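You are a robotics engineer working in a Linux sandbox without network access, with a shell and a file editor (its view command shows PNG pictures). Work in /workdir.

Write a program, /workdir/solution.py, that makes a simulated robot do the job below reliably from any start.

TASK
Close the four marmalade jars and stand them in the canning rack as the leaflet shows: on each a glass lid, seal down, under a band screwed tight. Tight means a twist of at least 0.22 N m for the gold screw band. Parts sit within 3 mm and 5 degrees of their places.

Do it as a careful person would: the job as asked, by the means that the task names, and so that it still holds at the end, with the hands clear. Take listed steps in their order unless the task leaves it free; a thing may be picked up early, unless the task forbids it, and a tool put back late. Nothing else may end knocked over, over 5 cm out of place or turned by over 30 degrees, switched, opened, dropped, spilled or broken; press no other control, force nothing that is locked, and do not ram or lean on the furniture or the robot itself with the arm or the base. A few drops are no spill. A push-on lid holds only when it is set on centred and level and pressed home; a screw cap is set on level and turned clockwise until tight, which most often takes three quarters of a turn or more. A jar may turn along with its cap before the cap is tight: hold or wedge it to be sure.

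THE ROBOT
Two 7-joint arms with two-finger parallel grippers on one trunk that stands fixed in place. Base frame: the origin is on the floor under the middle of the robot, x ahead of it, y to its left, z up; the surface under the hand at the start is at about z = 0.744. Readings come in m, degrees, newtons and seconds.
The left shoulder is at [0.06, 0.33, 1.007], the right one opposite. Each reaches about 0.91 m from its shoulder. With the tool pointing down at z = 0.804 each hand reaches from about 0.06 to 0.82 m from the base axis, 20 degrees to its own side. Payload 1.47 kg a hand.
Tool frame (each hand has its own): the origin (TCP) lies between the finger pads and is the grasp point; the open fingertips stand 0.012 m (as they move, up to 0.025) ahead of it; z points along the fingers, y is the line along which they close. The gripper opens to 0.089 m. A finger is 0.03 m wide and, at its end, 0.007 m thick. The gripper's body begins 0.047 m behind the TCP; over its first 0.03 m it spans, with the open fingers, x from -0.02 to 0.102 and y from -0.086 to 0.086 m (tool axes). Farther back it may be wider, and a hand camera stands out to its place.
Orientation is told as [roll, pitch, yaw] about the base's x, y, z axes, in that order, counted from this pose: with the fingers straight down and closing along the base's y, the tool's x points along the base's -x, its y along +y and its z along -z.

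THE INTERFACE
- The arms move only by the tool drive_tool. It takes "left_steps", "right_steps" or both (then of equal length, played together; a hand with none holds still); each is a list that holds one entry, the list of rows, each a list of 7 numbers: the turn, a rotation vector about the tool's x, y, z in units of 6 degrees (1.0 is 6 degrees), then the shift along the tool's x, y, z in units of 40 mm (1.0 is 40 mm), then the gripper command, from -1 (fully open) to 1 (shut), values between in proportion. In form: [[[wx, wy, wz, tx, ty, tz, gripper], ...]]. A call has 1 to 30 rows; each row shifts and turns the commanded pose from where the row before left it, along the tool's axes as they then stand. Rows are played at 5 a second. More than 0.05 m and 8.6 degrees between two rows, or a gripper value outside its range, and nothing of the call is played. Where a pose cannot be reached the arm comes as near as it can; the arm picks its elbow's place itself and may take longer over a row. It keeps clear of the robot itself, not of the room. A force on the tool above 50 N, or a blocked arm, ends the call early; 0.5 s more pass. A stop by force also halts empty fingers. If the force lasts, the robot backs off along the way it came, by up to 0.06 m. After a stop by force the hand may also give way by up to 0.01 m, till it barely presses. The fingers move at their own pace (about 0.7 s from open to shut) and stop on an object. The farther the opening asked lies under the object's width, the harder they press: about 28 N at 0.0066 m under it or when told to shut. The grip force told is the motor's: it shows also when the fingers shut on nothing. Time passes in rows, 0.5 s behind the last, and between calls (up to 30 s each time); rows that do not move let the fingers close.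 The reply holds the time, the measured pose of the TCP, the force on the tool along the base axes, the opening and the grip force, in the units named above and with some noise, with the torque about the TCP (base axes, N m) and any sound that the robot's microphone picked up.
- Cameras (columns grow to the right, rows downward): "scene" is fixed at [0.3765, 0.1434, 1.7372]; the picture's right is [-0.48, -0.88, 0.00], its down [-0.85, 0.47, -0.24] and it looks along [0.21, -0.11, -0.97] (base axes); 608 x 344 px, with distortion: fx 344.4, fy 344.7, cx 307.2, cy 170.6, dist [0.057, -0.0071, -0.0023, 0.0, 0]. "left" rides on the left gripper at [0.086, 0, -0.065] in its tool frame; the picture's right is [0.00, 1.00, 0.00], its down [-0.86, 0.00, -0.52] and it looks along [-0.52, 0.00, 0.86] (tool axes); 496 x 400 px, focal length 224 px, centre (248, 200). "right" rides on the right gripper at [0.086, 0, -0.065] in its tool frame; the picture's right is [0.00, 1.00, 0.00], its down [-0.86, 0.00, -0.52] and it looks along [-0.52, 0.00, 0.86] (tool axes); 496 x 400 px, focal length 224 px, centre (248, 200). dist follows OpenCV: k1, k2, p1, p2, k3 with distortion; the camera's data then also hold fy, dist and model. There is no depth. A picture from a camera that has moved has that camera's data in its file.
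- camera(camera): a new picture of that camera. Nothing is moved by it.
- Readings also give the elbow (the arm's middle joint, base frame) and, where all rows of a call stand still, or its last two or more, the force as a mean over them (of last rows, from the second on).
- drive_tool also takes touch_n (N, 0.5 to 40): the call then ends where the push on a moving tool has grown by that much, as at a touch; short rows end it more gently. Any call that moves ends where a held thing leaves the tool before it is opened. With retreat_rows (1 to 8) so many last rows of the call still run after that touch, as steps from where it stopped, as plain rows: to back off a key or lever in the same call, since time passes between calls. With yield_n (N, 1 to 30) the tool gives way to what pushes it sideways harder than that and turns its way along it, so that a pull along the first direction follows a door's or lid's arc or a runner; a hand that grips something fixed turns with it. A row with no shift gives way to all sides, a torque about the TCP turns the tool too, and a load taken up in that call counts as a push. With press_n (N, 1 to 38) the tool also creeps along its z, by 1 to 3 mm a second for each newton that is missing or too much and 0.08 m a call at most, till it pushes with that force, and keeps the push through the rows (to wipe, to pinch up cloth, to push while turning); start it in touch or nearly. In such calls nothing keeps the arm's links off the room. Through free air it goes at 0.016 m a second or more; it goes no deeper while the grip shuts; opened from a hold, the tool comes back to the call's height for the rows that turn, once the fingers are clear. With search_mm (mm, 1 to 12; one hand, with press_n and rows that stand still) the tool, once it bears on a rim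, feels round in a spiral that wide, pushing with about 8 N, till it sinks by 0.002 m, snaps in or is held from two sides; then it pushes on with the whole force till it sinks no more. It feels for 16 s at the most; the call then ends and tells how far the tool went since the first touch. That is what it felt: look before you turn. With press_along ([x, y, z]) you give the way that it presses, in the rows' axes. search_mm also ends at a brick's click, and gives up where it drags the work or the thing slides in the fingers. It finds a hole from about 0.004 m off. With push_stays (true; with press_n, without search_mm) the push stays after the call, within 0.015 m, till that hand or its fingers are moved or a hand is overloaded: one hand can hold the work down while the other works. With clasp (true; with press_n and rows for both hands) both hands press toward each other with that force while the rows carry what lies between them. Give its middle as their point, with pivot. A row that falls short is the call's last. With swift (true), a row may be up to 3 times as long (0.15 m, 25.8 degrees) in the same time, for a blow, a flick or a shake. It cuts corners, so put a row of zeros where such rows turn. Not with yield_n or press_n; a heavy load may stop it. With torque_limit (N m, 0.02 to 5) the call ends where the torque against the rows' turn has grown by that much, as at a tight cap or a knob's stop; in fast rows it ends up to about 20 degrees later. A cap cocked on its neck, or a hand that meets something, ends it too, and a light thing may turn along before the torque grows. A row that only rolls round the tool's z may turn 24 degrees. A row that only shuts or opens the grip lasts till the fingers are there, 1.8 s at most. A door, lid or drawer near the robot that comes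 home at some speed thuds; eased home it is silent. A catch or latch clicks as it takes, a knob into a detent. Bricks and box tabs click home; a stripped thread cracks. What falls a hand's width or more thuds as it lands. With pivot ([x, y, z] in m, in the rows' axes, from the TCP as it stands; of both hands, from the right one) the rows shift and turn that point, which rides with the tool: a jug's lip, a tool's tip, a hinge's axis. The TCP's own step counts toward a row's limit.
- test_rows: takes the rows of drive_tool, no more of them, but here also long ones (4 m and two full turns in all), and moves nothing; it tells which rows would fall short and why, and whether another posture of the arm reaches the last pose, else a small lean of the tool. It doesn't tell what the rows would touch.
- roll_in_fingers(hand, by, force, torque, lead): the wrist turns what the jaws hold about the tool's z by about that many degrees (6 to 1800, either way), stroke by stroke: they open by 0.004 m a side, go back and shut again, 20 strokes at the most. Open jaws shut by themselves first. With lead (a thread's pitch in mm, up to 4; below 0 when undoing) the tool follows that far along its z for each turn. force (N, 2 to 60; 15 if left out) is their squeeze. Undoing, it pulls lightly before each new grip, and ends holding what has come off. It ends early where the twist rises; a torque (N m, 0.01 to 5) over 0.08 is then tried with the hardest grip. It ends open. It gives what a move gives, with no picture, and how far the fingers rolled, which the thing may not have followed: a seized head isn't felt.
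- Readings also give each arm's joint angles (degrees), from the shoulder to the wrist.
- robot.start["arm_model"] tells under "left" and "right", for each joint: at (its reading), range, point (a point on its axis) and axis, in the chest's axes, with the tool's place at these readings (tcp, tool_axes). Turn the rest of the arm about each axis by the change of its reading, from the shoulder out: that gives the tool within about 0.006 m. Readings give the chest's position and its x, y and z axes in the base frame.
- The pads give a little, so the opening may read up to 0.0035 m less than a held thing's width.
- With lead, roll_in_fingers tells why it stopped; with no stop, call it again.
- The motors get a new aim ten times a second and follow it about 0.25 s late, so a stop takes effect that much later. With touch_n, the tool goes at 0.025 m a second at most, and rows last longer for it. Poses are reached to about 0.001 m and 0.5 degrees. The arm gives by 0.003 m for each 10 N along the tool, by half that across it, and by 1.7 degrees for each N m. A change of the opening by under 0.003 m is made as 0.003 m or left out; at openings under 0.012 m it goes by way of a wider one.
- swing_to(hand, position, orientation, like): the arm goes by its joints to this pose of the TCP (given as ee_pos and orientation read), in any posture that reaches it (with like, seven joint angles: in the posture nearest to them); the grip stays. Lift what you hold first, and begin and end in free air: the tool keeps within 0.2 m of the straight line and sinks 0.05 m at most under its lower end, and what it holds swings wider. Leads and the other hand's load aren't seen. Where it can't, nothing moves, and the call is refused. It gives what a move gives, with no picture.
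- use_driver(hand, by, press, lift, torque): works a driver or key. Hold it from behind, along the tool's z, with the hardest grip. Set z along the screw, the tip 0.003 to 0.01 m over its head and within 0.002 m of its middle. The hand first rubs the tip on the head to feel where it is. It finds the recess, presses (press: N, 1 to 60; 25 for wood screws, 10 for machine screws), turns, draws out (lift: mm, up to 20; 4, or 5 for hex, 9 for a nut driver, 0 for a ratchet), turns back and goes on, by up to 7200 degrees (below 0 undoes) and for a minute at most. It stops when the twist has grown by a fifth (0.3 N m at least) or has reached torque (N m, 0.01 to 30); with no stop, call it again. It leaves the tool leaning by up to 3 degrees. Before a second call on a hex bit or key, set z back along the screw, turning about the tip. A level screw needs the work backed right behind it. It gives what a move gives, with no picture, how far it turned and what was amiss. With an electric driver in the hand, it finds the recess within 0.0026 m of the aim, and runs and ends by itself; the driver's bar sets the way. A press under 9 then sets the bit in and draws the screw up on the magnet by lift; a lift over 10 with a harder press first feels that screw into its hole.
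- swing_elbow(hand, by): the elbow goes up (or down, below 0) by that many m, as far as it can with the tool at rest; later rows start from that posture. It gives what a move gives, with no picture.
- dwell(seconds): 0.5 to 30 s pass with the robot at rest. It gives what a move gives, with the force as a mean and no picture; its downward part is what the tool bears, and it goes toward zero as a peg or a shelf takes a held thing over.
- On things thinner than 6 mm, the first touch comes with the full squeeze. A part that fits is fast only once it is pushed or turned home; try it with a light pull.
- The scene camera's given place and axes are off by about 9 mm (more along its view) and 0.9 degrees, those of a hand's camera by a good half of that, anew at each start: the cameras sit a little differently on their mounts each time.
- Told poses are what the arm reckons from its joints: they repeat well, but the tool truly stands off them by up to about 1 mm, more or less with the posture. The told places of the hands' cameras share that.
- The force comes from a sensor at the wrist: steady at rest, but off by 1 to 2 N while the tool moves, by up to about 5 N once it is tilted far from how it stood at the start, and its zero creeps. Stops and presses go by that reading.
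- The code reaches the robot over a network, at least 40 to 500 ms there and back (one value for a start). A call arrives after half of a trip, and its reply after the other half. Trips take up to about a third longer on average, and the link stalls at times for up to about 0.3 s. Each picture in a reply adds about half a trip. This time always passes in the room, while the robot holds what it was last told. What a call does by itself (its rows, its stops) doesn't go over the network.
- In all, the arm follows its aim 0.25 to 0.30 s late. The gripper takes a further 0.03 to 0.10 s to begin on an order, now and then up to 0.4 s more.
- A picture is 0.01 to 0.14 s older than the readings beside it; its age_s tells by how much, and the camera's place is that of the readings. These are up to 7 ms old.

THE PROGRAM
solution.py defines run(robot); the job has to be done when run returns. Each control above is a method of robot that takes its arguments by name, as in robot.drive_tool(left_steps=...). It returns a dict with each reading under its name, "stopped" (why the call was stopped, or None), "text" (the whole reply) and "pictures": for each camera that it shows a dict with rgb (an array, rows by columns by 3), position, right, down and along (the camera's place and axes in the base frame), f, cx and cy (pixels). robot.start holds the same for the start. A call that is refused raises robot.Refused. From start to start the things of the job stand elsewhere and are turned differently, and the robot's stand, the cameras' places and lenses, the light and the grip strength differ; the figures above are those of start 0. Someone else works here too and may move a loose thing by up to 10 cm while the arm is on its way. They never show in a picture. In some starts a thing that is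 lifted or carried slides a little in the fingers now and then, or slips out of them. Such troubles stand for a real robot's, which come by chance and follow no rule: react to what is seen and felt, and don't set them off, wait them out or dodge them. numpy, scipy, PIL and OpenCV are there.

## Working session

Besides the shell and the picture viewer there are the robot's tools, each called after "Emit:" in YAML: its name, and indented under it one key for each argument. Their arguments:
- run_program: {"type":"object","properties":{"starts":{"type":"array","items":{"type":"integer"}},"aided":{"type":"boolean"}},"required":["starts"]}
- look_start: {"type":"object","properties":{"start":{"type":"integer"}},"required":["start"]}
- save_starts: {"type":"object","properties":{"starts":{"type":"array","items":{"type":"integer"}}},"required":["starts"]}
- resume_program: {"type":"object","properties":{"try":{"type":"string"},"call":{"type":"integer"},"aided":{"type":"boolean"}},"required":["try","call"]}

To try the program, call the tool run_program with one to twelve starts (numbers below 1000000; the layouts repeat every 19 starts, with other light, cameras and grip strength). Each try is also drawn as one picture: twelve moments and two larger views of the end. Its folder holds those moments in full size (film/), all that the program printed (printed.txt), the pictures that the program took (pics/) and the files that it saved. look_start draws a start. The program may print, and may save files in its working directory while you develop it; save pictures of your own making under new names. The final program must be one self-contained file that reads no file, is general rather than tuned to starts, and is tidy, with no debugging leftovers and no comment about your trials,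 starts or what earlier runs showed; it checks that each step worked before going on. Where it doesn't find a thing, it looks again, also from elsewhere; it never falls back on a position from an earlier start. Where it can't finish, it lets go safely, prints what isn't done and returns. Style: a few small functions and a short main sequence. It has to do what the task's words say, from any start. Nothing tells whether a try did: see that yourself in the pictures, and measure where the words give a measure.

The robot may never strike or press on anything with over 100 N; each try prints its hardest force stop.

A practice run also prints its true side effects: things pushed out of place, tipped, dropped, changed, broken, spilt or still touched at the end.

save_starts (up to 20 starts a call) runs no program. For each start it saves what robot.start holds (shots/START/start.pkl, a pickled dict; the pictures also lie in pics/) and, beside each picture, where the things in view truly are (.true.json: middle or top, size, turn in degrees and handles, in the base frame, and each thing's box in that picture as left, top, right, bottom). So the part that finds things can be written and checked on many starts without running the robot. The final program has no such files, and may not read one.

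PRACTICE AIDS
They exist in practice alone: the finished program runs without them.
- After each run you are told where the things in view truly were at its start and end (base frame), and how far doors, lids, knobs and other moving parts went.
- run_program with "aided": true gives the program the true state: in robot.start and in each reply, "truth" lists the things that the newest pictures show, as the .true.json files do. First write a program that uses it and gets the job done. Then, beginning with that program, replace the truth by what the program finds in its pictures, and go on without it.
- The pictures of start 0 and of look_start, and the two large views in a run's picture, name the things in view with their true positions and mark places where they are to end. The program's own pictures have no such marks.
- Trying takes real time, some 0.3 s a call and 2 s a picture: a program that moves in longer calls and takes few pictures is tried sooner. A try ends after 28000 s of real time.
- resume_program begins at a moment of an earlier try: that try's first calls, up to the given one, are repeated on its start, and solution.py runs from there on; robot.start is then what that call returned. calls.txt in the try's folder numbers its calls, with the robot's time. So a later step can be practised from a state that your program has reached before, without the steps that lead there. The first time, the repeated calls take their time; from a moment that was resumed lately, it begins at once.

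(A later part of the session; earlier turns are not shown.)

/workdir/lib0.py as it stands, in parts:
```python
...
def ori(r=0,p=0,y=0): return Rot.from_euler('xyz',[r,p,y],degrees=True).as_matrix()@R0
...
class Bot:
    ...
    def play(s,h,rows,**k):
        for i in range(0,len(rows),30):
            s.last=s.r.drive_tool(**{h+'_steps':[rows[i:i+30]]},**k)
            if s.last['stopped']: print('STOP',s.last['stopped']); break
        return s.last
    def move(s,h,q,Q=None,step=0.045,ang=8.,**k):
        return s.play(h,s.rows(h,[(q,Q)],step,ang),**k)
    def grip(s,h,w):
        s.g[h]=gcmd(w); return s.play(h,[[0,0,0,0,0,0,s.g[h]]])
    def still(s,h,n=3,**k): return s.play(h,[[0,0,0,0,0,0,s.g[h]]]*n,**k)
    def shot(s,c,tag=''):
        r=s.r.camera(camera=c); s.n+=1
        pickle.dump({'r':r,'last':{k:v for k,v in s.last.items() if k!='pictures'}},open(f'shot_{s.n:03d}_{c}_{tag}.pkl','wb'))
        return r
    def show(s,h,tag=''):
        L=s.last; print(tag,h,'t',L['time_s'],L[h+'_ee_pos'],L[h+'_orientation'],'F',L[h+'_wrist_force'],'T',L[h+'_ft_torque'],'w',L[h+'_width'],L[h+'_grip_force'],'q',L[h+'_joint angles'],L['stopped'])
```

Emit:
run_program:
  starts: [0]
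  aided: true

```text
start 0: the program ran to its end; ended at 19 s after 20 calls; force stops 0; side effects: none; picture: runs/002_start0/film.png
truly, at the start (base frame, m): canning rack middle [0.706, -0.036, 0.771], turned -96.0 degrees; marmalade jar middle [0.775, 0.25, 0.784], turned -106.0 degrees; glass jar lid middle [0.531, 0.021, 0.751], turned -80.0 degrees; marmalade jar middle [0.739, 0.13, 0.784], turned -102.0 degrees; glass jar lid middle [0.641, 0.142, 0.751], turned -110.0 degrees; marmalade jar middle [0.702, -0.222, 0.784], turned -84.0 degrees; glass jar lid middle [0.451, 0.034, 0.751], turned -117.0 degrees; marmalade jar middle [0.795, -0.227, 0.784], turned -73.0 degrees; glass jar lid middle [0.669, 0.272, 0.751], turned -103.0 degrees; gold screw band middle [0.528, -0.057, 0.755], turned -96.0 degrees; gold screw band middle [0.598, -0.209, 0.755], turned -94.0 degrees; gold screw band middle [0.564, -0.313, 0.755], turned -84.0 degrees; gold screw band middle [0.443, -0.089, 0.755], turned -77.0 degrees
truly, at the end (base frame, m): canning rack middle [0.706, -0.036, 0.771], turned -96.0 degrees; marmalade jar middle [0.775, 0.25, 0.784], turned -106.0 degrees; glass jar lid middle [0.531, 0.021, 0.751], turned -80.0 degrees; marmalade jar middle [0.739, 0.13, 0.784], turned -102.0 degrees; glass jar lid middle [0.641, 0.142, 0.751], turned -110.0 degrees; marmalade jar middle [0.702, -0.222, 0.784], turned -84.0 degrees; glass jar lid middle [0.451, 0.034, 0.751], turned -117.0 degrees; marmalade jar middle [0.795, -0.227, 0.784], turned -73.0 degrees; glass jar lid middle [0.669, 0.272, 0.751], turned -103.0 degrees; gold screw band middle [0.528, -0.057, 0.755], turned -96.0 degrees; gold screw band middle [0.598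, -0.209, 0.755], turned -94.0 degrees; gold screw band middle [0.564, -0.313, 0.755], turned -84.0 degrees; gold screw band middle [0.443, -0.089, 0.755], turned -77.0 degrees; leaflet middle [0.951, 0.033, 0.876], turned -89.0 degrees
.3] T [-0.14, 0.01, -0.02] w 0.0893 0.6 q [40.2, 36.3, -4.0, 98.9, 3.2, 44.6, -145.3] None
{'stopped': None, 'text': 'right hand would fall short: row 1 (row 1: the arm is stretched; short by 0.268 m and 0.0 degrees; no clear posture reaches the last pose from here)', 'right hand would fall short': 'row 1 (row 1: the arm is stretched; short by 0.268 m and 0.0 degrees; no clear posture reaches the last pose from here)', 'truth': [{'name': 'canning rack', 'centre': [0.706, -0.036, 0.771], 'size': [0.233, 0.212, 0.054], 'yaw': -96.0, 'tilt': 0, 'foot_top_z': [0.744, 0.798]}, {'name': 'marmalade jar', 'centre': [0.775, 0.25, 0.784], 'size': [0.056, 0.056, 0.08], 'yaw': -106.0, 'tilt': 0, 'foot_top_z': [0.744, 0.824]}, {'name': 'glass jar lid', 'centre': [0.531, 0.021, 0.751], 'size': [0.048, 0.048, 0.014], 'yaw': -80.0, 'tilt': 0, 'foot_top_z': [0.744, 0.758]}, {'name': 'marmalade jar', 'centre': [0.739, 0.13, 0.784], 'size': [0.056, 0.056, 0.08], 'yaw': -102.0, 'tilt': 0, 'foot_top_z': [0.744, 0.824]}, {'name': 'glass jar lid', 'centre': [0.641, 0.142, 0.751], 'size': [0.048, 0.048, 0.014], 'yaw': -110.0, 'tilt': 0, 'foot_top_z': [0.744, 0.758]}, {'name': 'marmalade jar', 'centre': [0.702, -0.222, 0.784], 'size': [0.056, 0.056, 0.08], 'yaw': -84.0, 'tilt': 0, 'foot_top_z': [0.744, 0.824]}, {'name': 'glass jar lid', 'centre': [0.451, 0.034, 0.751], 'size': [0.048, 0.048, 0.014], 'yaw': -117.0, 'tilt': 0, 'foot_top_z': [0.744, 0.758]}, {'name': 'marmalade jar', 'centre': [0.795, -0.227, 0.784], 'size': [0.056, 0.056, 0.08], 'yaw': -73.0, 'tilt':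 0, 'foot_top_z': [0.744, 0.824]}, {'name': 'glass jar lid', 'centre': [0.669, 0.272, 0.751], 'size': [0.048, 0.048, 0.014], 'yaw': -103.0, 'tilt': 0, 'foot_top_z': [0.744, 0.758]}, {'name': 'gold screw band', 'centre': [0.528, -0.057, 0.755], 'size': [0.057, 0.057, 0.022], 'yaw': -96.0, 'tilt': 0, 'foot_top_z': [0.744, 0.766]}, {'name': 'gold screw band', 'centre': [0.598, -0.209, 0.755], 'size': [0.057, 0.057, 0.022], 'yaw': -94.0, 'tilt': 0, 'foot_top_z': [0.744, 0.766]}, {'name': 'gold screw band', 'centre': [0.564, -0.313, 0.755], 'size': [0.057, 0.057, 0.022], 'yaw': -84.0, 'tilt': 0, 'foot_top_z': [0.744, 0.766]}, {'name': 'gold screw band', 'centre': [0.443, -0.089, 0.755], 'size': [0.057, 0.057, 0.022], 'yaw': -77.0, 'tilt': 0, 'foot_top_z': [0.744, 0.766]}, {'name': 'leaflet', 'centre': [0.951, 0.033, 0.876], 'size': [0.42, 0.193, 0.265], 'yaw': -89.0, 'tilt': 0, 'foot_top_z': [0.744, 1.009]}], 'pictures': {}}
```

```bash
cd /workdir; ls -R runs/002_start0; cut -c1-400 runs/002_start0/printed.txt; cat runs/002_start0/calls.txt | cut -c1-200
```

```text
runs/002_start0:
calls.txt
film
film.png
pics
printed.txt
shot_001_right_leaf.pkl
shot_002_right_leaf.pkl
shot_003_right_leaf.pkl
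shot_004_right_rack.pkl
shot_005_right_jar.pkl
shot_006_right_band.pkl
shot_007_right_lid.pkl
shot_008_right_lid.pkl
solution.py

runs/002_start0/film:
00_0s.png
01_0s.png
02_6s.png
03_6s.png
04_6s.png
05_12s.png
06_12s.png
07_18s.png
08_18s.png
09_18s.png
10_19s.png
11_19s.png

runs/002_start0/pics:
000_left.json
000_left.png
000_right.json
000_right.png
000_scene.json
000_scene.png
003_right.json
003_right.png
006_right.json
006_right.png
008_right.json
008_right.png
010_right.json
010_right.png
013_right.json
013_right.png
016_right.json
016_right.png
018_right.json
018_right.png
021_right.json
021_right.png
[{'name': 'canning rack', 'centre': [0.706, -0.036, 0.771], 'size': [0.233, 0.212, 0.054], 'yaw': -96.0, 'tilt': 0, 'foot_top_z': [0.744, 0.798]}, {'name': 'marmalade jar', 'centre': [0.775, 0.25, 0.784], 'size': [0.056, 0.056, 0.08], 'yaw': -106.0, 'tilt': 0, 'foot_top_z': [0.744, 0.824]}, {'name': 'glass jar lid', 'centre': [0.531, 0.021, 0.751], 'size': [0.048, 0.048, 0.014], 'yaw': -80.0, 'til
time_s: 1.4
left_ee_pos: [0.4498, 0.2998, 0.9995]
left_orientation: [-0.1, 0.0, 0.0]
left_wrist_force: [0.0, 0.0, -0.1]
left_ft_torque: [0.01, 0.0, 0.0]
left_width: 0.0887
left_grip_force: 0.0
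left_joint angles: [36.8, -18.8, -28.9, 128.1, -9.4, 68.8, -167.4]
left_elbow: [0.0339, 0.3811, 1.2989]
right_ee_pos: [0.3703, -0.1275, 1.0905]
right_orientation: [0.0, 0.0, 0.0]
right_wrist_force: [0.7, -0.1, 0.2]
right_ft_torque: [0.0, 0.09, 0.0]
right_width: 0.0887
right_grip_force: 0.0
right_joint angles: [58.4, -22.4, -20.1, 117.2, -7.6, 84.0, -139.5]
right_elbow: [0.0411, -0.396, 1.297]
left joints allow a turn about the tool's z of: [10.0, -350.0]
chest position: [0.0001, -0.0, 1.007]
chest axes: [[1.0, 0.0001, -0.0001], [-0.0001, 1.0, 0.0], [0.0001, 0.0, 1.0]] ['stopped', 'text', 'time_s', 'left_ee_pos', 'left_orientation', 'left_wrist_force', 'left_ft_torque', 'left_width', 'left_grip_force', 'left_joint angles', 'left_elbow', 'right_ee_pos', 'right_orientation', 'right_wrist_force', 'right_ft_torque', 'right_width', 'right_grip_force', 'right_joint angles', 'right_elbow', "l
 right t 4.6 [0.7201, -0.06, 0.9817] [0.2, -20.0, -0.1] F [-0.5, -0.1, -0.5] T [0.0, -0.08, -0.01] w 0.0887 0.0 q [41.4, 37.9, -25.7, 71.1, 9.6, 55.3, -160.9] None
taken ['stopped', 'text', 'taken', 'truth', 'pictures']
 right t 6.2 [0.8203, -0.1213, 0.9584] [-0.3, -24.9, -0.1] F [0.2, -0.6, -0.8] T [0.06, -0.02, 0.02] w 0.0887 0.1 q [26.4, 55.9, -21.6, 45.3, 12.1, 57.0, -166.7] None
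 right t 7.6 [0.8172, -0.0733, 0.9602] [-0.3, -25.1, 0.4] F [-0.2, -0.1, -0.3] T [0.01, -0.04, 0.0] w 0.0887 0.1 q [24.7, 68.4, -20.0, 20.9, 10.4, 68.1, -161.1] None
 right t 10.0 [0.7007, -0.0364, 0.8695] [0.2, 0.0, 0.0] F [0.2, 0.0, -0.3] T [0.0, 0.05, -0.02] w 0.0887 0.2 q [27.5, 58.8, -7.3, 43.8, 6.5, 77.6, -157.6] None
 right t 11.8 [0.6998, -0.2202, 0.8702] [0.3, 0.0, 0.1] F [0.2, 0.4, 0.1] T [-0.04, 0.02, -0.01] w 0.0887 0.0 q [16.2, 41.0, -9.6, 74.9, 7.3, 64.6, -174.4] None
 right t 14.4 [0.598, -0.2089, 0.7998] [-0.2, 0.1, 0.1] F [-0.4, -0.3, -0.2] T [0.04, -0.07, 0.0] w 0.0887 0.0 q [21.6, 28.4, -9.7, 108.3, 6.4, 44.0, -171.7] None
 right t 16.6 [0.5305, 0.0211, 0.8299] [0.0, -0.1, 0.1] F [-0.6, 0.3, -0.2] T [-0.04, -0.06, 0.0] w 0.0887 0.1 q [41.1, 31.0, -5.1, 97.9, 3.3, 51.1, -145.4] None
 right t 17.8 [0.532, 0.0221, 0.7773] [0.0, -0.3, 0.0] F [-0.3, 0.0, 3.3] T [-0.14, 0.01, -0.02] w 0.0893 0.6 q [40.2, 36.3, -4.0, 98.9, 3.2, 44.6, -145.3] None
{'stopped': None, 'text': 'right hand would fall short: row 1 (row 1: the arm is stretched; short by 0.268 m and 0.0 degrees; no clear posture reaches the last pose from here)', 'right hand would fall short': 'row 1 (row 1: the arm is stretched; short by 0.268 m and 0.0 degrees; no clear posture reaches the last pose from here)', 'truth': [{'name': 'canning rack', 'centre': [0.706, -0.036, 0.771],
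1 1.4 s drive_tool
2 4.6 s drive_tool
3 4.7 s camera
4 6.2 s drive_tool
5 6.3 s camera
6 7.6 s drive_tool
7 7.7 s camera
8 10.0 s drive_tool
9 10.2 s camera
10 11.8 s drive_tool
11 12.0 s camera
12 13.3 s drive_tool
13 14.4 s drive_tool
14 14.6 s camera
15 16.6 s drive_tool
16 16.7 s camera
17 17.8 s drive_tool
18 17.9 s camera
19 19.2 s drive_tool
20 19.3 s test_rows
```

View /workdir/runs/002_start0/film.png

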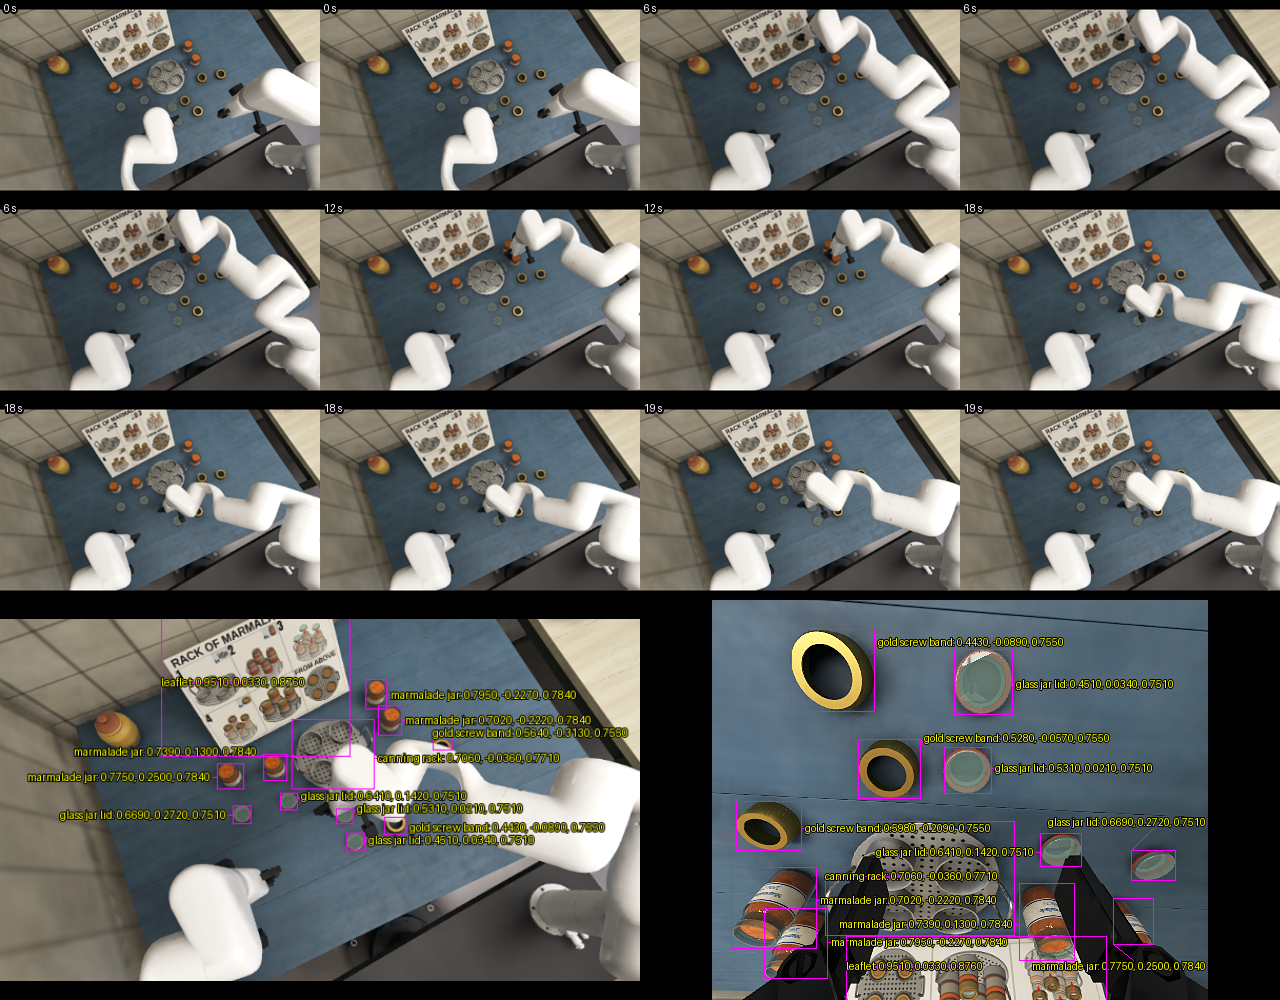

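```bash
cd /workdir; cat > mont.py <<'EOF'
import cv2,sys,numpy as np
def mont(ims,out,cols=2,s=2,rot=True):
    ims=[cv2.imread(i) if isinstance(i,str) else i for i in ims]
    ims=[cv2.resize(cv2.rotate(i,cv2.ROTATE_180) if rot else i,None,fx=s,fy=s,interpolation=cv2.INTER_CUBIC) for i in ims]
    while len(ims)%cols: ims.append(ims[0]*0)
    cv2.imwrite(out,np.vstack([np.hstack(ims[i:i+cols]) for i in range(0,len(ims),cols)]))
if __name__=='__main__':
    mont(sys.argv[4:],sys.argv[1],int(sys.argv[2]),float(sys.argv[3]))
EOF
P=runs/002_start0/pics; python3 mont.py v/a.png 2 2 $P/003_right.png $P/006_right.png $P/008_right.png $P/010_right.png;  python3 mont.py v/b.png 2 2 $P/013_right.png $P/016_right.png $P/018_right.png $P/021_right.png
```

```text
(no output)
```

View /workdir/v/a.png

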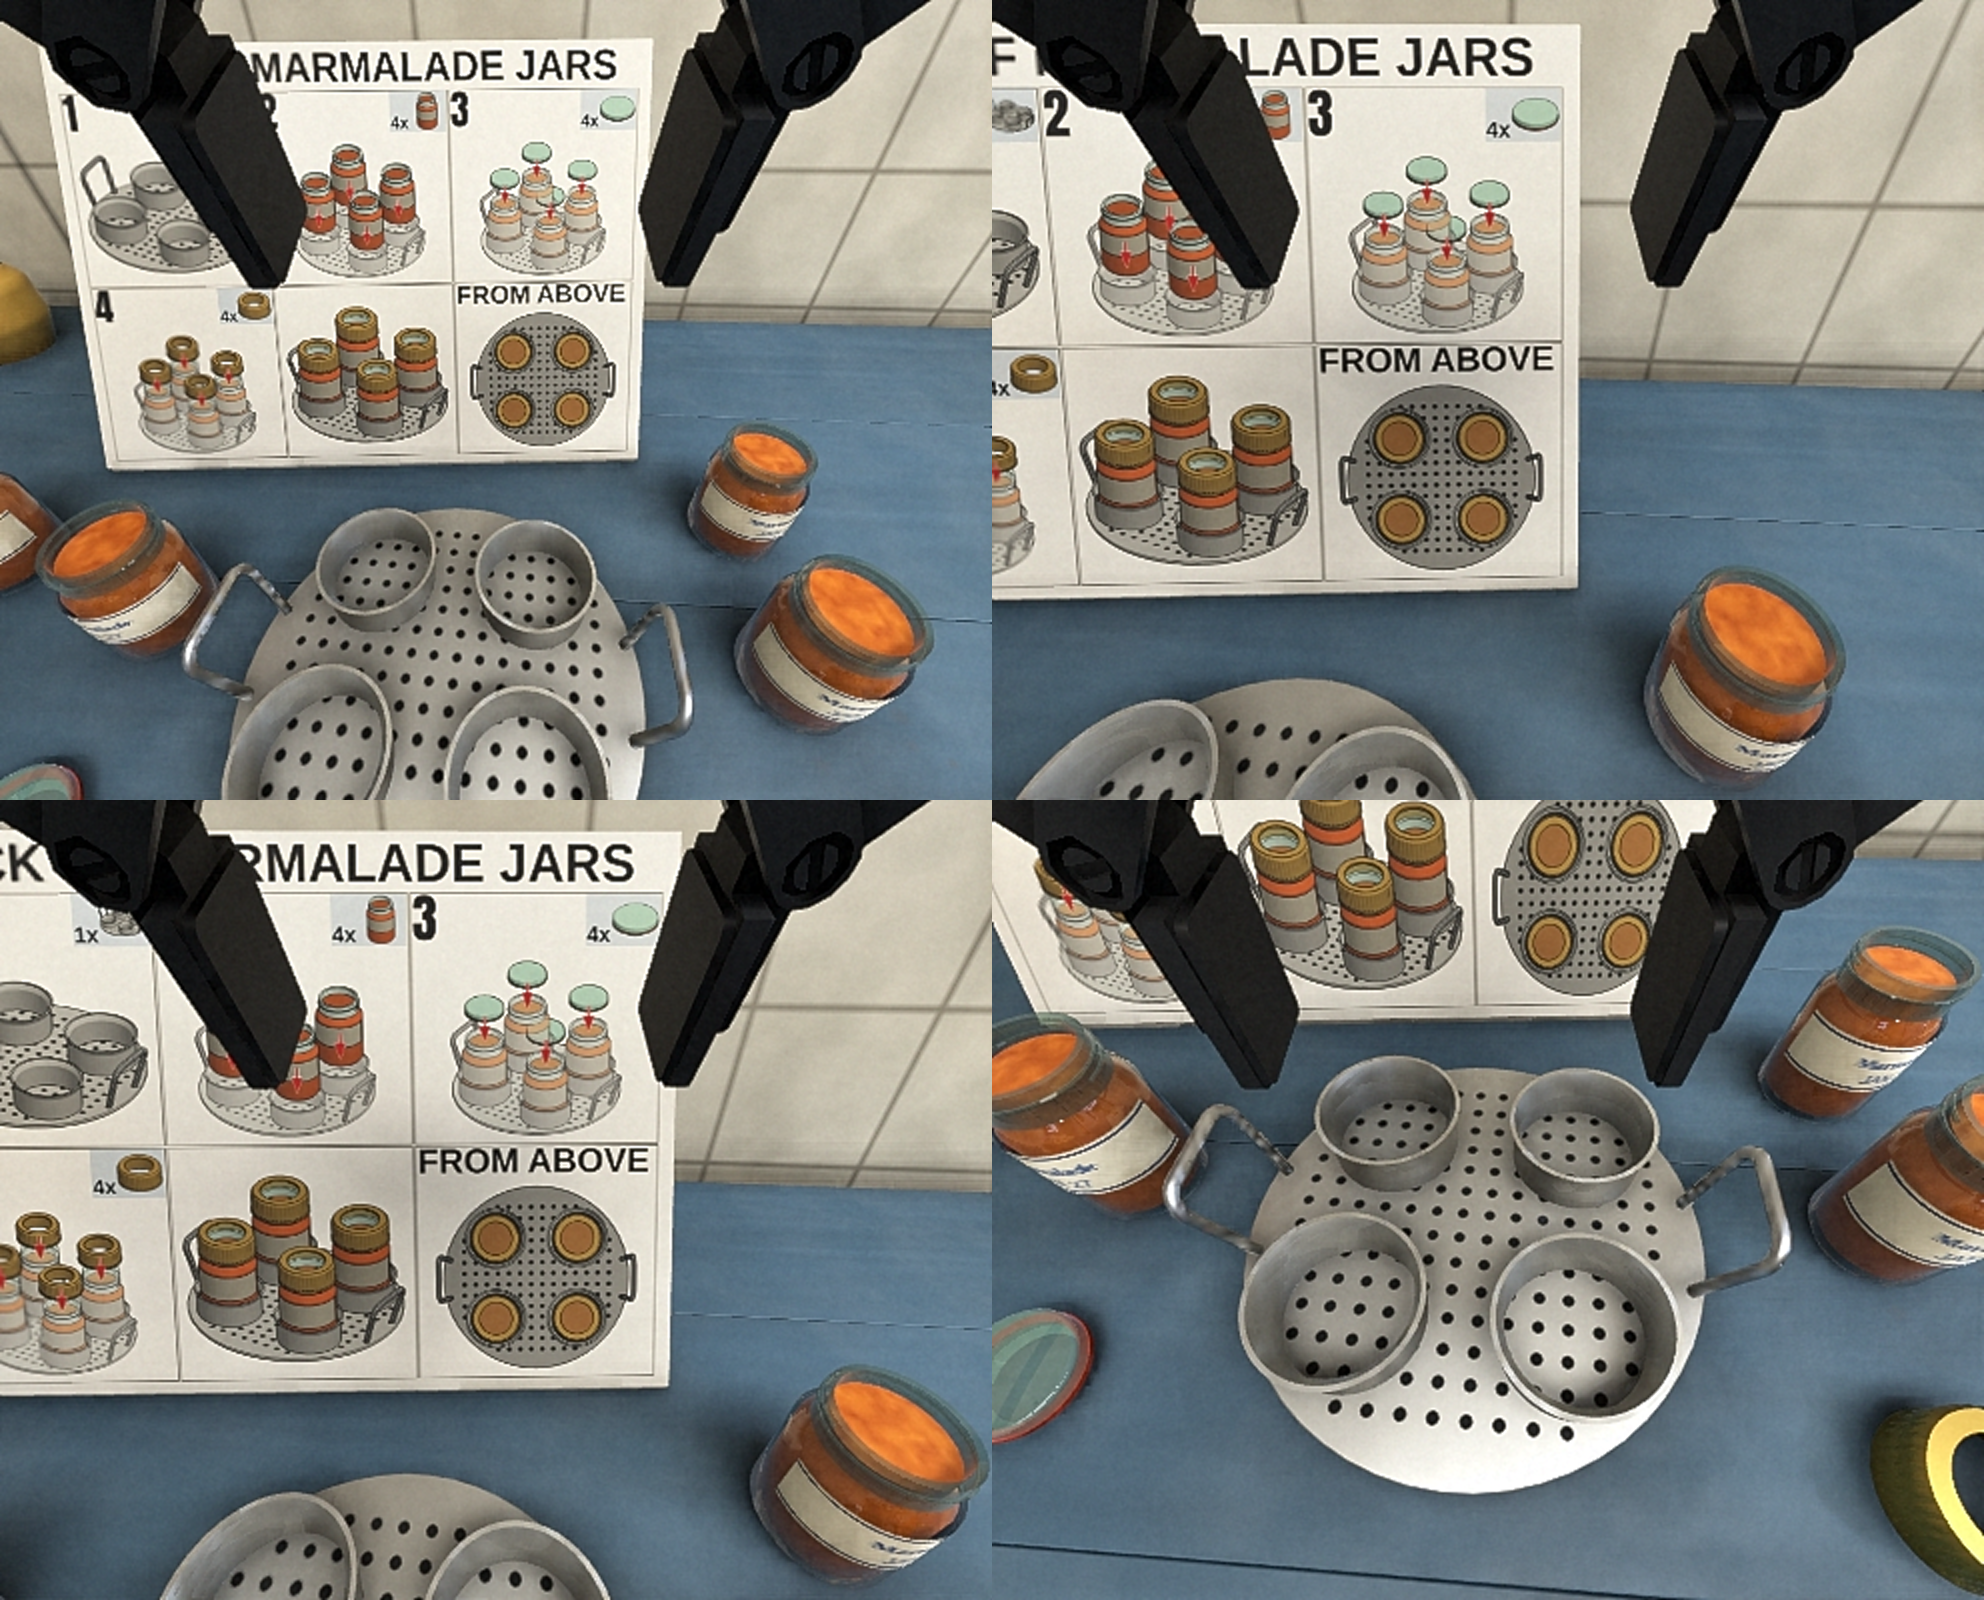

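View /workdir/v/b.png

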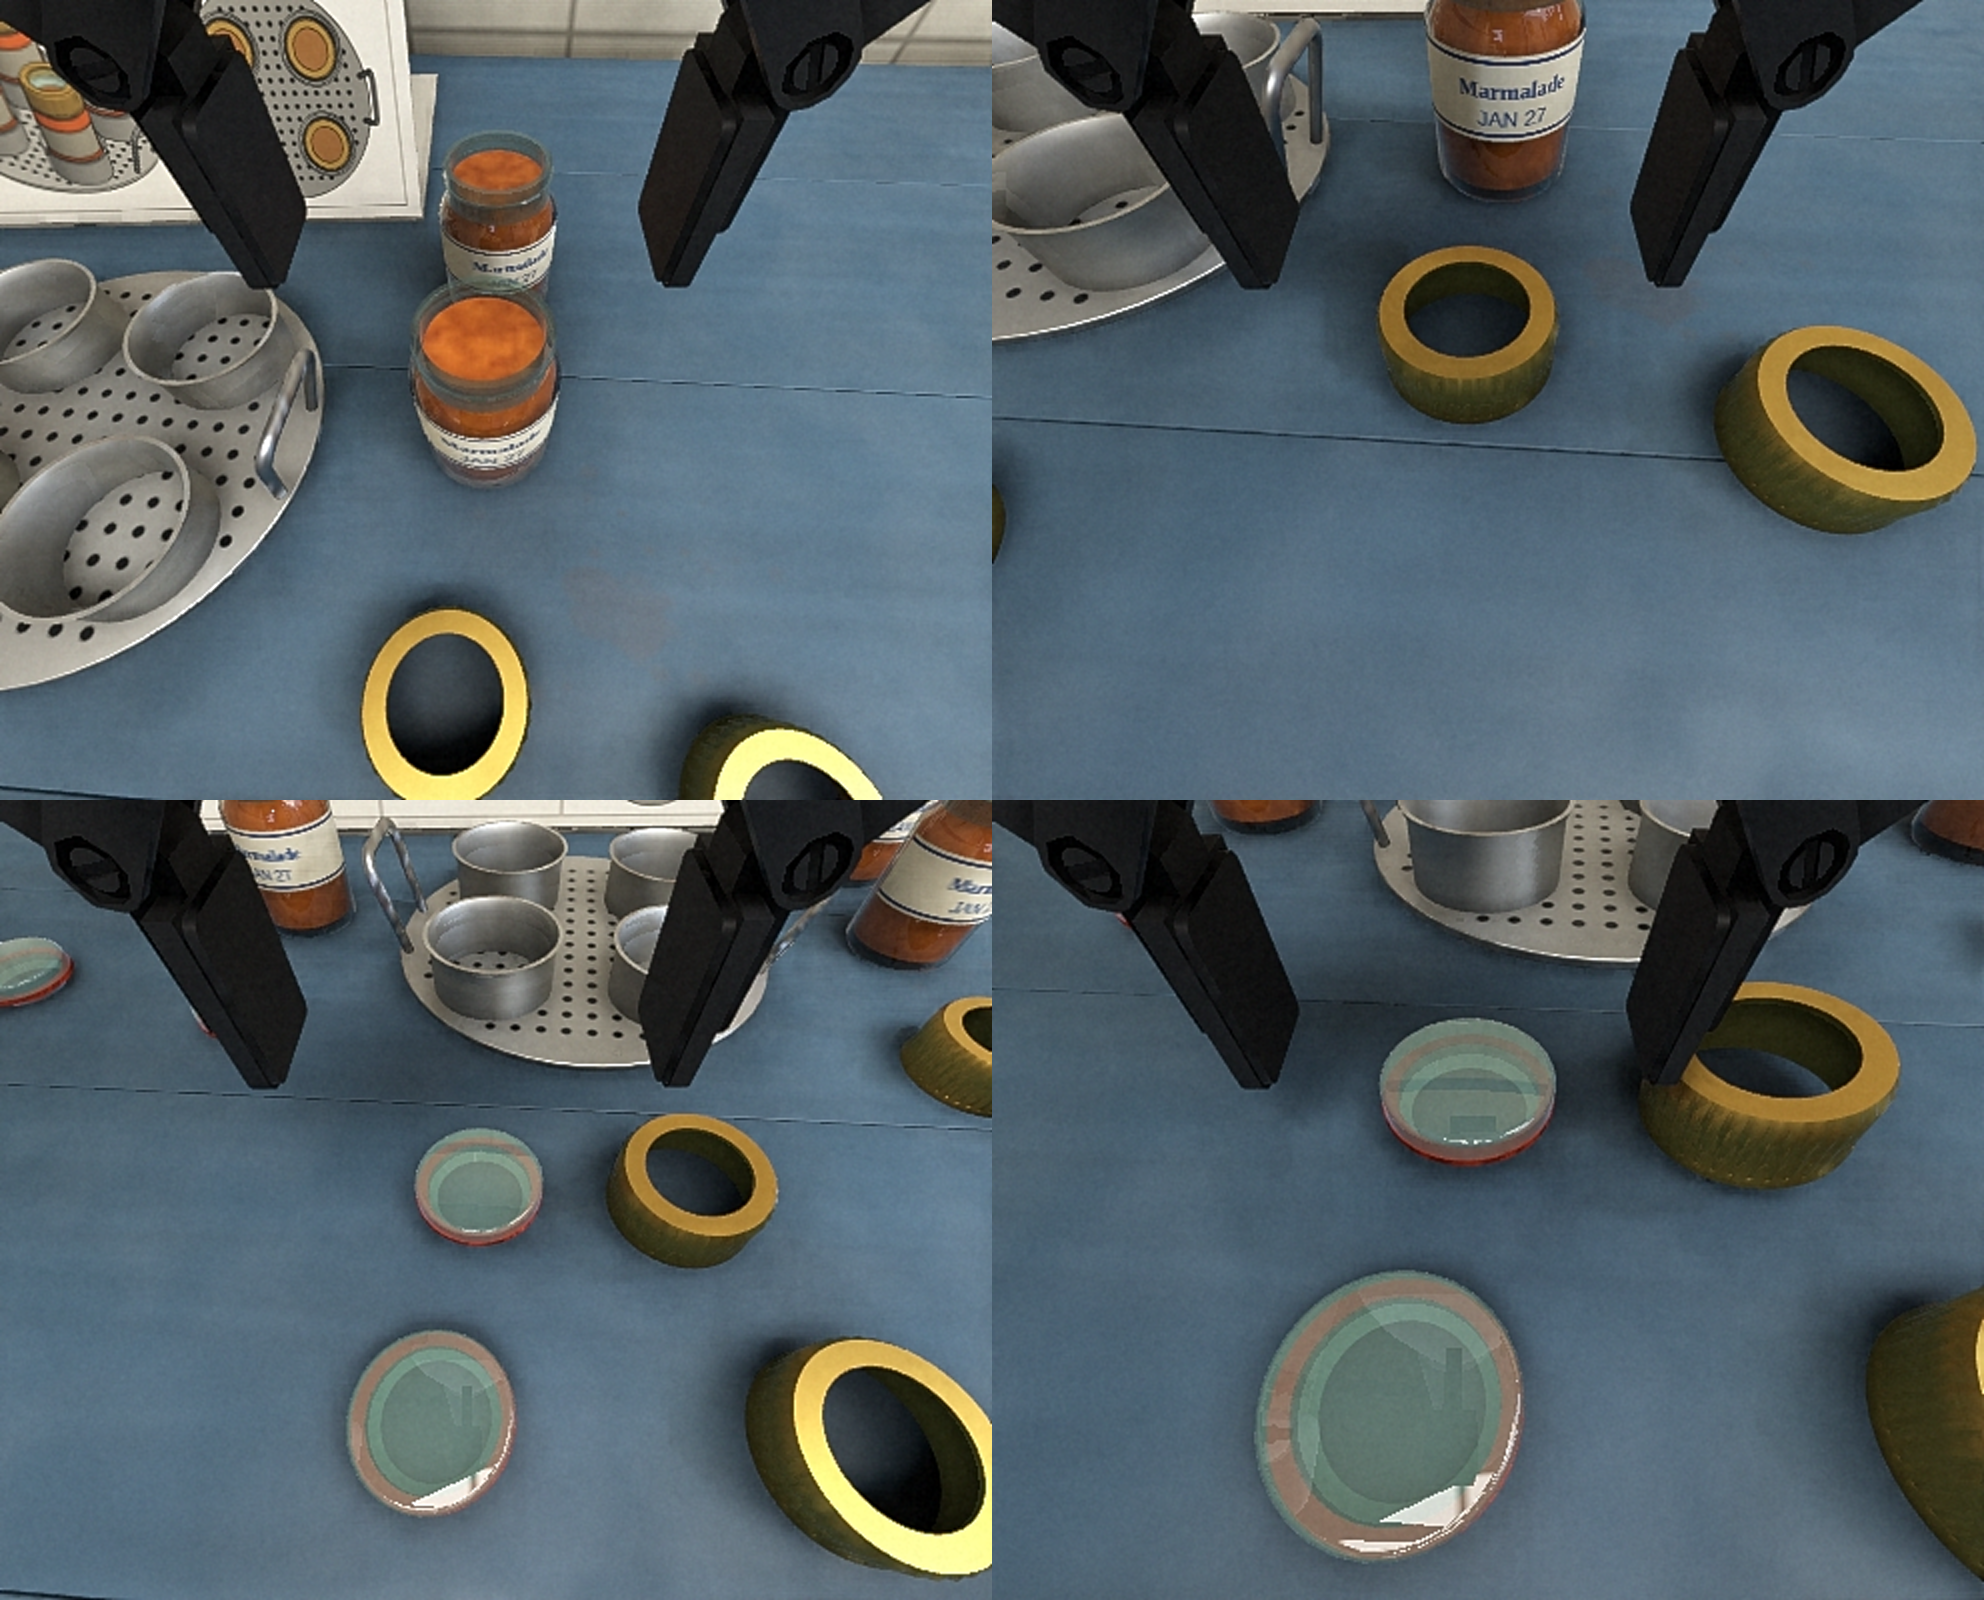

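```bash
cd /workdir; cat > t1.py <<'EOF'
import pickle,numpy as np,cv2
def ortho(p,z,x0,y0,half=0.13,res=0.0003):
    n=int(2*half/res); a=(np.arange(n)-n/2+.5)*res
    X,Y=np.meshgrid(x0-a,y0-a,indexing='ij')
    d=np.stack([X,Y,0*X+z],-1)-p['position']
    w=d@p['along']; u=p['f']*(d@p['right'])/w+p['cx']-.5; v=p['f']*(d@p['down'])/w+p['cy']-.5
    im=cv2.remap(p['rgb'][...,::-1],u.astype('f4'),v.astype('f4'),cv2.INTER_CUBIC)
    return im
if __name__=='__main__':
    P=[pickle.load(open('runs/002_start0/'+f,'rb'))['r']['pictures']['right'] for f in ['shot_004_right_rack.pkl','shot_005_right_jar.pkl','shot_007_right_lid.pkl']]
    ims=[]
    for z in(0.747,0.775):
        row=[]
        for p in P:
            im=ortho(p,z,0.706,-0.036,res=0.0005)
            for k in range(-2,3):
                cv2.line(im,(260+k*100,0),(260+k*100,520),(0,0,255),1);cv2.line(im,(0,260+k*100),(520,260+k*100),(0,0,255),1)
            row.append(im)
        ims.append(np.hstack(row))
    cv2.imwrite('v/a.png',np.vstack(ims))
EOF
python3 t1.py
```

```text
(no output)
```

View /workdir/v/a.png

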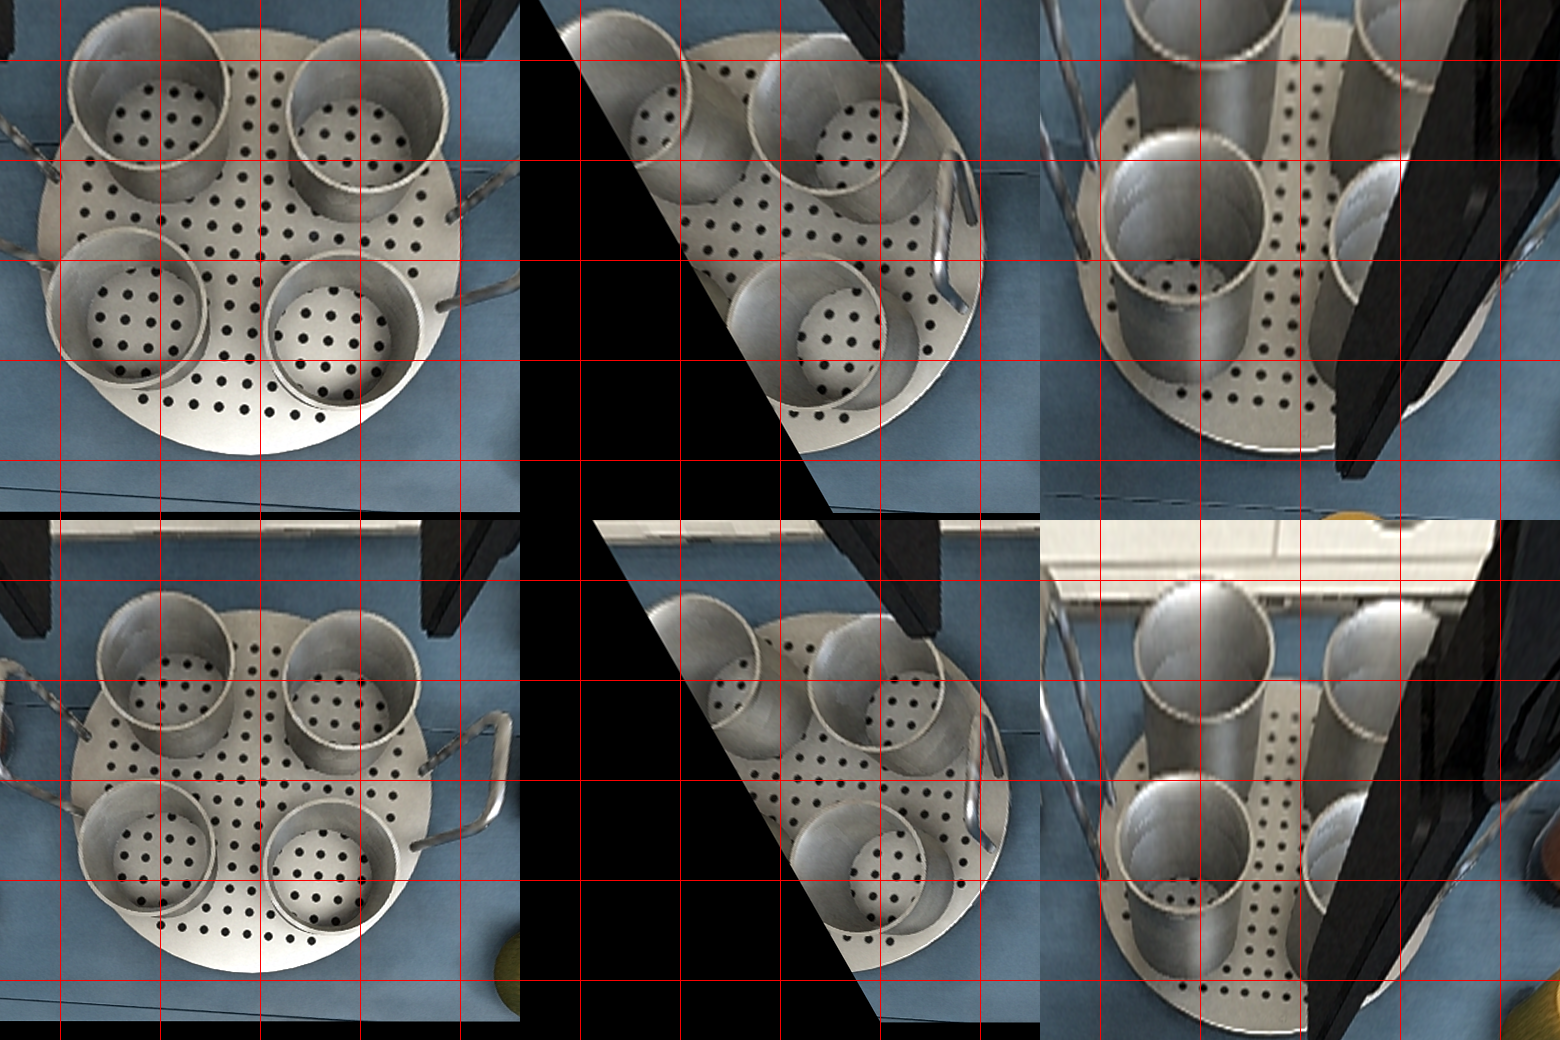

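```bash
cd /workdir; cat >> lib0.py <<'EOF'
    def truth(s,name,near,cam='scene'):
        r=s.r.camera(camera=cam)
        ts=[t for t in r['truth'] if name in t['name'] and np.linalg.norm(np.array(t['centre'][:2])-near[:2])<0.04]
        for t in ts: print('   TRUE',{k:v for k,v in t.items() if k!='box'})
EOF
cat > e2.py <<'EOF'
def run(robot):
    b=Bot(robot); h='right'; T=0.744
    b.move('left',[0.40,0.3,1.0])
    for w in (0.089,0.07,0.057,0.048,0.0):
        b.grip(h,w); b.move(h,[0.42,-0.22,0.78],ori()); b.move(h,[0.42,-0.22,0.74],ori(),step=0.002,touch_n=2); b.show(h,f'touch {w}')
        if w==0: print(b.last['text'])
        b.move(h,[0.42,-0.22,0.78],ori())
    b.grip(h,0.075)
    Q=ori(0,0,-15)
    j=np.array([0.702,-0.222])
    b.move(h,[0.42,-0.22,0.9],Q);b.move(h,[*j,0.9],Q); b.move(h,[*j,T+0.065],Q,step=0.02); b.show(h); b.shot(h,'jarpre')
    b.grip(h,0.04); b.show(h,'grip jar'); b.shot(h,'jargrip')
    b.move(h,[*j,0.9],Q); b.still(h); b.show(h,'lifted'); b.truth('',j,h)
    a=np.radians(-6); M=np.array([[np.cos(a),-np.sin(a)],[np.sin(a),np.cos(a)]])
    c=np.array([0.706,-0.036])+M@[-0.047,-0.047]
    b.move(h,[*c,0.9],Q); b.move(h,[*c,T+0.11],Q); b.shot(h,'overcup'); b.move(h,[*c,T+0.06],Q,step=0.004,touch_n=5); b.show(h,'in cup'); b.truth('',c,h)
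    b.grip(h,0.07); b.move(h,[*c,0.9],Q); b.shot(h,'jarin'); b.truth('',c,h)
    l=np.array([0.531,0.021]); Q2=ori(0,0,-40)
    b.grip(h,0.06); b.move(h,[*l,0.9],Q2); b.move(h,[*l,T+0.04],Q2); b.move(h,[*l,T+0.027],Q2,step=0.004,touch_n=3); b.show(h,'at lid')
    b.grip(h,0.04); b.show(h,'grip lid'); b.shot(h,'lidgrip'); b.move(h,[*l,0.9],Q2); b.truth('',l,h)
    b.move(h,[*c,0.9],Q); b.move(h,[*c,T+0.125],Q); b.shot(h,'overjar'); b.move(h,[*c,T+0.09],Q,step=0.002,touch_n=4); b.show(h,'lid on'); b.truth('',c,h)
    b.grip(h,0.07); b.move(h,[*c,0.9],Q); b.shot(h,'lidon'); b.truth('',c,h)
    l=np.array([0.598,-0.209]); 
    b.move(h,[*l,0.9],Q); b.move(h,[*l,T+0.05],Q); b.move(h,[*l,T+0.026],Q,step=0.004,touch_n=3); b.show(h,'at band')
    b.grip(h,0.04); b.show(h,'grip band'); b.shot(h,'bandgrip'); b.move(h,[*l,0.9],Q); b.truth('',l,h)
    Q=ori(0,0,10)
    b.move(h,[*c,0.9],Q); b.move(h,[*c,T+0.13],Q); b.shot(h,'overlid'); b.move(h,[*c,T+0.09],Q,step=0.002,touch_n=4); b.show(h,'band on'); b.truth('',c,h)
    for i in range(10):
        b.play(h,[[0,0,1,0,0,0,b.g[h]]]*5,press_n=6,torque_limit=0.3); b.show(h,'turn'); b.truth('',c,h)
    print(b.last['text'])
EOF
cat lib0.py e2.py > solution.py
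```

```text
(no output)
```

Emit:
run_program:
  starts: [0]
  aided: true

```text
start 0: the program ran to its end; ended at 103 s after 89 calls; force stops 0; side effects: yd band2 is still touched; picture: runs/003_start0/film.png
truly, at the start (base frame, m): canning rack middle [0.706, -0.036, 0.771], turned -96.0 degrees; marmalade jar middle [0.775, 0.25, 0.784], turned -106.0 degrees; glass jar lid middle [0.531, 0.021, 0.751], turned -80.0 degrees; marmalade jar middle [0.739, 0.13, 0.784], turned -102.0 degrees; glass jar lid middle [0.641, 0.142, 0.751], turned -110.0 degrees; marmalade jar middle [0.702, -0.222, 0.784], turned -84.0 degrees; glass jar lid middle [0.451, 0.034, 0.751], turned -117.0 degrees; marmalade jar middle [0.795, -0.227, 0.784], turned -73.0 degrees; glass jar lid middle [0.669, 0.272, 0.751], turned -103.0 degrees; gold screw band middle [0.528, -0.057, 0.755], turned -96.0 degrees; gold screw band middle [0.598, -0.209, 0.755], turned -94.0 degrees; gold screw band middle [0.564, -0.313, 0.755], turned -84.0 degrees; gold screw band middle [0.443, -0.089, 0.755], turned -77.0 degrees
truly, at the end (base frame, m): canning rack middle [0.706, -0.036, 0.771], turned -96.0 degrees; marmalade jar middle [0.775, 0.25, 0.784], turned -106.0 degrees; glass jar lid middle [0.655, -0.078, 0.83], turned -77.0 degrees; marmalade jar middle [0.739, 0.13, 0.784], turned -102.0 degrees; glass jar lid middle [0.641, 0.142, 0.751], turned -110.0 degrees; marmalade jar middle [0.656, -0.078, 0.788], turned -108.0 degrees; glass jar lid middle [0.451, 0.034, 0.751], turned -117.0 degrees; marmalade jar middle [0.795, -0.227, 0.784], turned -73.0 degrees; glass jar lid middle [0.669, 0.272, 0.751], turned -103.0 degrees; gold screw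 band middle [0.528, -0.057, 0.755], turned -96.0 degrees; gold screw band middle [0.656, -0.078, 0.83], turned -6.0 degrees; gold screw band middle [0.564, -0.313, 0.755], turned -84.0 degrees; gold screw band middle [0.443, -0.089, 0.755], turned -77.0 degrees; leaflet middle [0.951, 0.033, 0.876], turned -89.0 degrees
] None
   TRUE {'name': 'glass jar lid', 'centre': [0.655, -0.077, 0.83], 'size': [0.048, 0.048, 0.014], 'yaw': -75.0, 'tilt': 0, 'foot_top_z': [0.823, 0.837]}
   TRUE {'name': 'marmalade jar', 'centre': [0.656, -0.078, 0.788], 'size': [0.056, 0.056, 0.08], 'yaw': -105.0, 'tilt': 0, 'foot_top_z': [0.748, 0.828]}
   TRUE {'name': 'gold screw band', 'centre': [0.656, -0.078, 0.83], 'size': [0.057, 0.057, 0.022], 'yaw': 54.0, 'tilt': 0, 'foot_top_z': [0.819, 0.841]}
turn right t 100.9 [0.6556, -0.0786, 0.845] [-0.1, -0.1, 99.9] F [0.1, -0.3, 4.9] T [-0.02, 0.13, 0.05] w 0.0552 27.7 q [56.2, 54.9, -53.5, 75.3, 44.2, 71.1, 80.9] None
   TRUE {'name': 'glass jar lid', 'centre': [0.655, -0.078, 0.83], 'size': [0.048, 0.048, 0.014], 'yaw': -77.0, 'tilt': 0, 'foot_top_z': [0.823, 0.837]}
   TRUE {'name': 'marmalade jar', 'centre': [0.656, -0.078, 0.788], 'size': [0.056, 0.056, 0.08], 'yaw': -108.0, 'tilt': 0, 'foot_top_z': [0.748, 0.828]}
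   TRUE {'name': 'gold screw band', 'centre': [0.656, -0.078, 0.83], 'size': [0.057, 0.057, 0.022], 'yaw': 23.0, 'tilt': 0, 'foot_top_z': [0.819, 0.841]}
turn right t 102.8 [0.6553, -0.0786, 0.8446] [0.0, -0.2, 70.1] F [-0.6, -0.5, 6.5] T [0.0, 0.15, 0.04] w 0.0552 27.5 q [57.6, 56.5, -56.6, 75.2, 47.1, 72.3, 109.5] None
   TRUE {'name': 'glass jar lid', 'centre': [0.655, -0.078, 0.83], 'size': [0.048, 0.048, 0.014], 'yaw': -77.0, 'tilt': 0, 'foot_top_z': [0.823, 0.837]}
   TRUE {'name': 'marmalade jar', 'centre': [0.656, -0.078, 0.788], 'size': [0.056, 0.056, 0.08], 'yaw': -108.0, 'tilt': 0, 'foot_top_z': [0.748, 0.828]}
   TRUE {'name': 'gold screw band', 'centre': [0.656, -0.078, 0.83], 'size': [0.057, 0.057, 0.022], 'yaw': -6.0, 'tilt': 0, 'foot_top_z': [0.819, 0.841]}
time_s: 102.8
left_ee_pos: [0.4003, 0.2993, 1.0002]
left_orientation: [0.0, 0.0, 0.0]
left_wrist_force: [0.1, -0.1, -0.2]
left_ft_torque: [0.02, 0.02, -0.01]
left_width: 0.0887
left_grip_force: 0.0
left_joint angles: [36.2, -29.6, -26.0, 136.1, -13.2, 71.3, -162.5]
left_elbow: [-0.0101, 0.4101, 1.2849]
right_ee_pos: [0.6553, -0.0786, 0.8446]
right_orientation: [0.0, -0.2, 70.1]
right_wrist_force: [-0.6, -0.5, 6.5]
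right_ft_torque: [0.0, 0.15, 0.04]
right_width: 0.0552
right_grip_force: 27.5
right_joint angles: [57.6, 56.5, -56.6, 75.2, 47.1, 72.3, 109.5]
right_elbow: [0.237, -0.134, 1.1451]
right joints allow a turn about the tool's z of: [70.0, -310.0]
chest position: [-0.0001, -0.0, 1.007]
chest axes: [[1.0, 0.0, 0.0002], [0.0, 1.0, 0.0], [-0.0002, 0.0, 1.0]]
```

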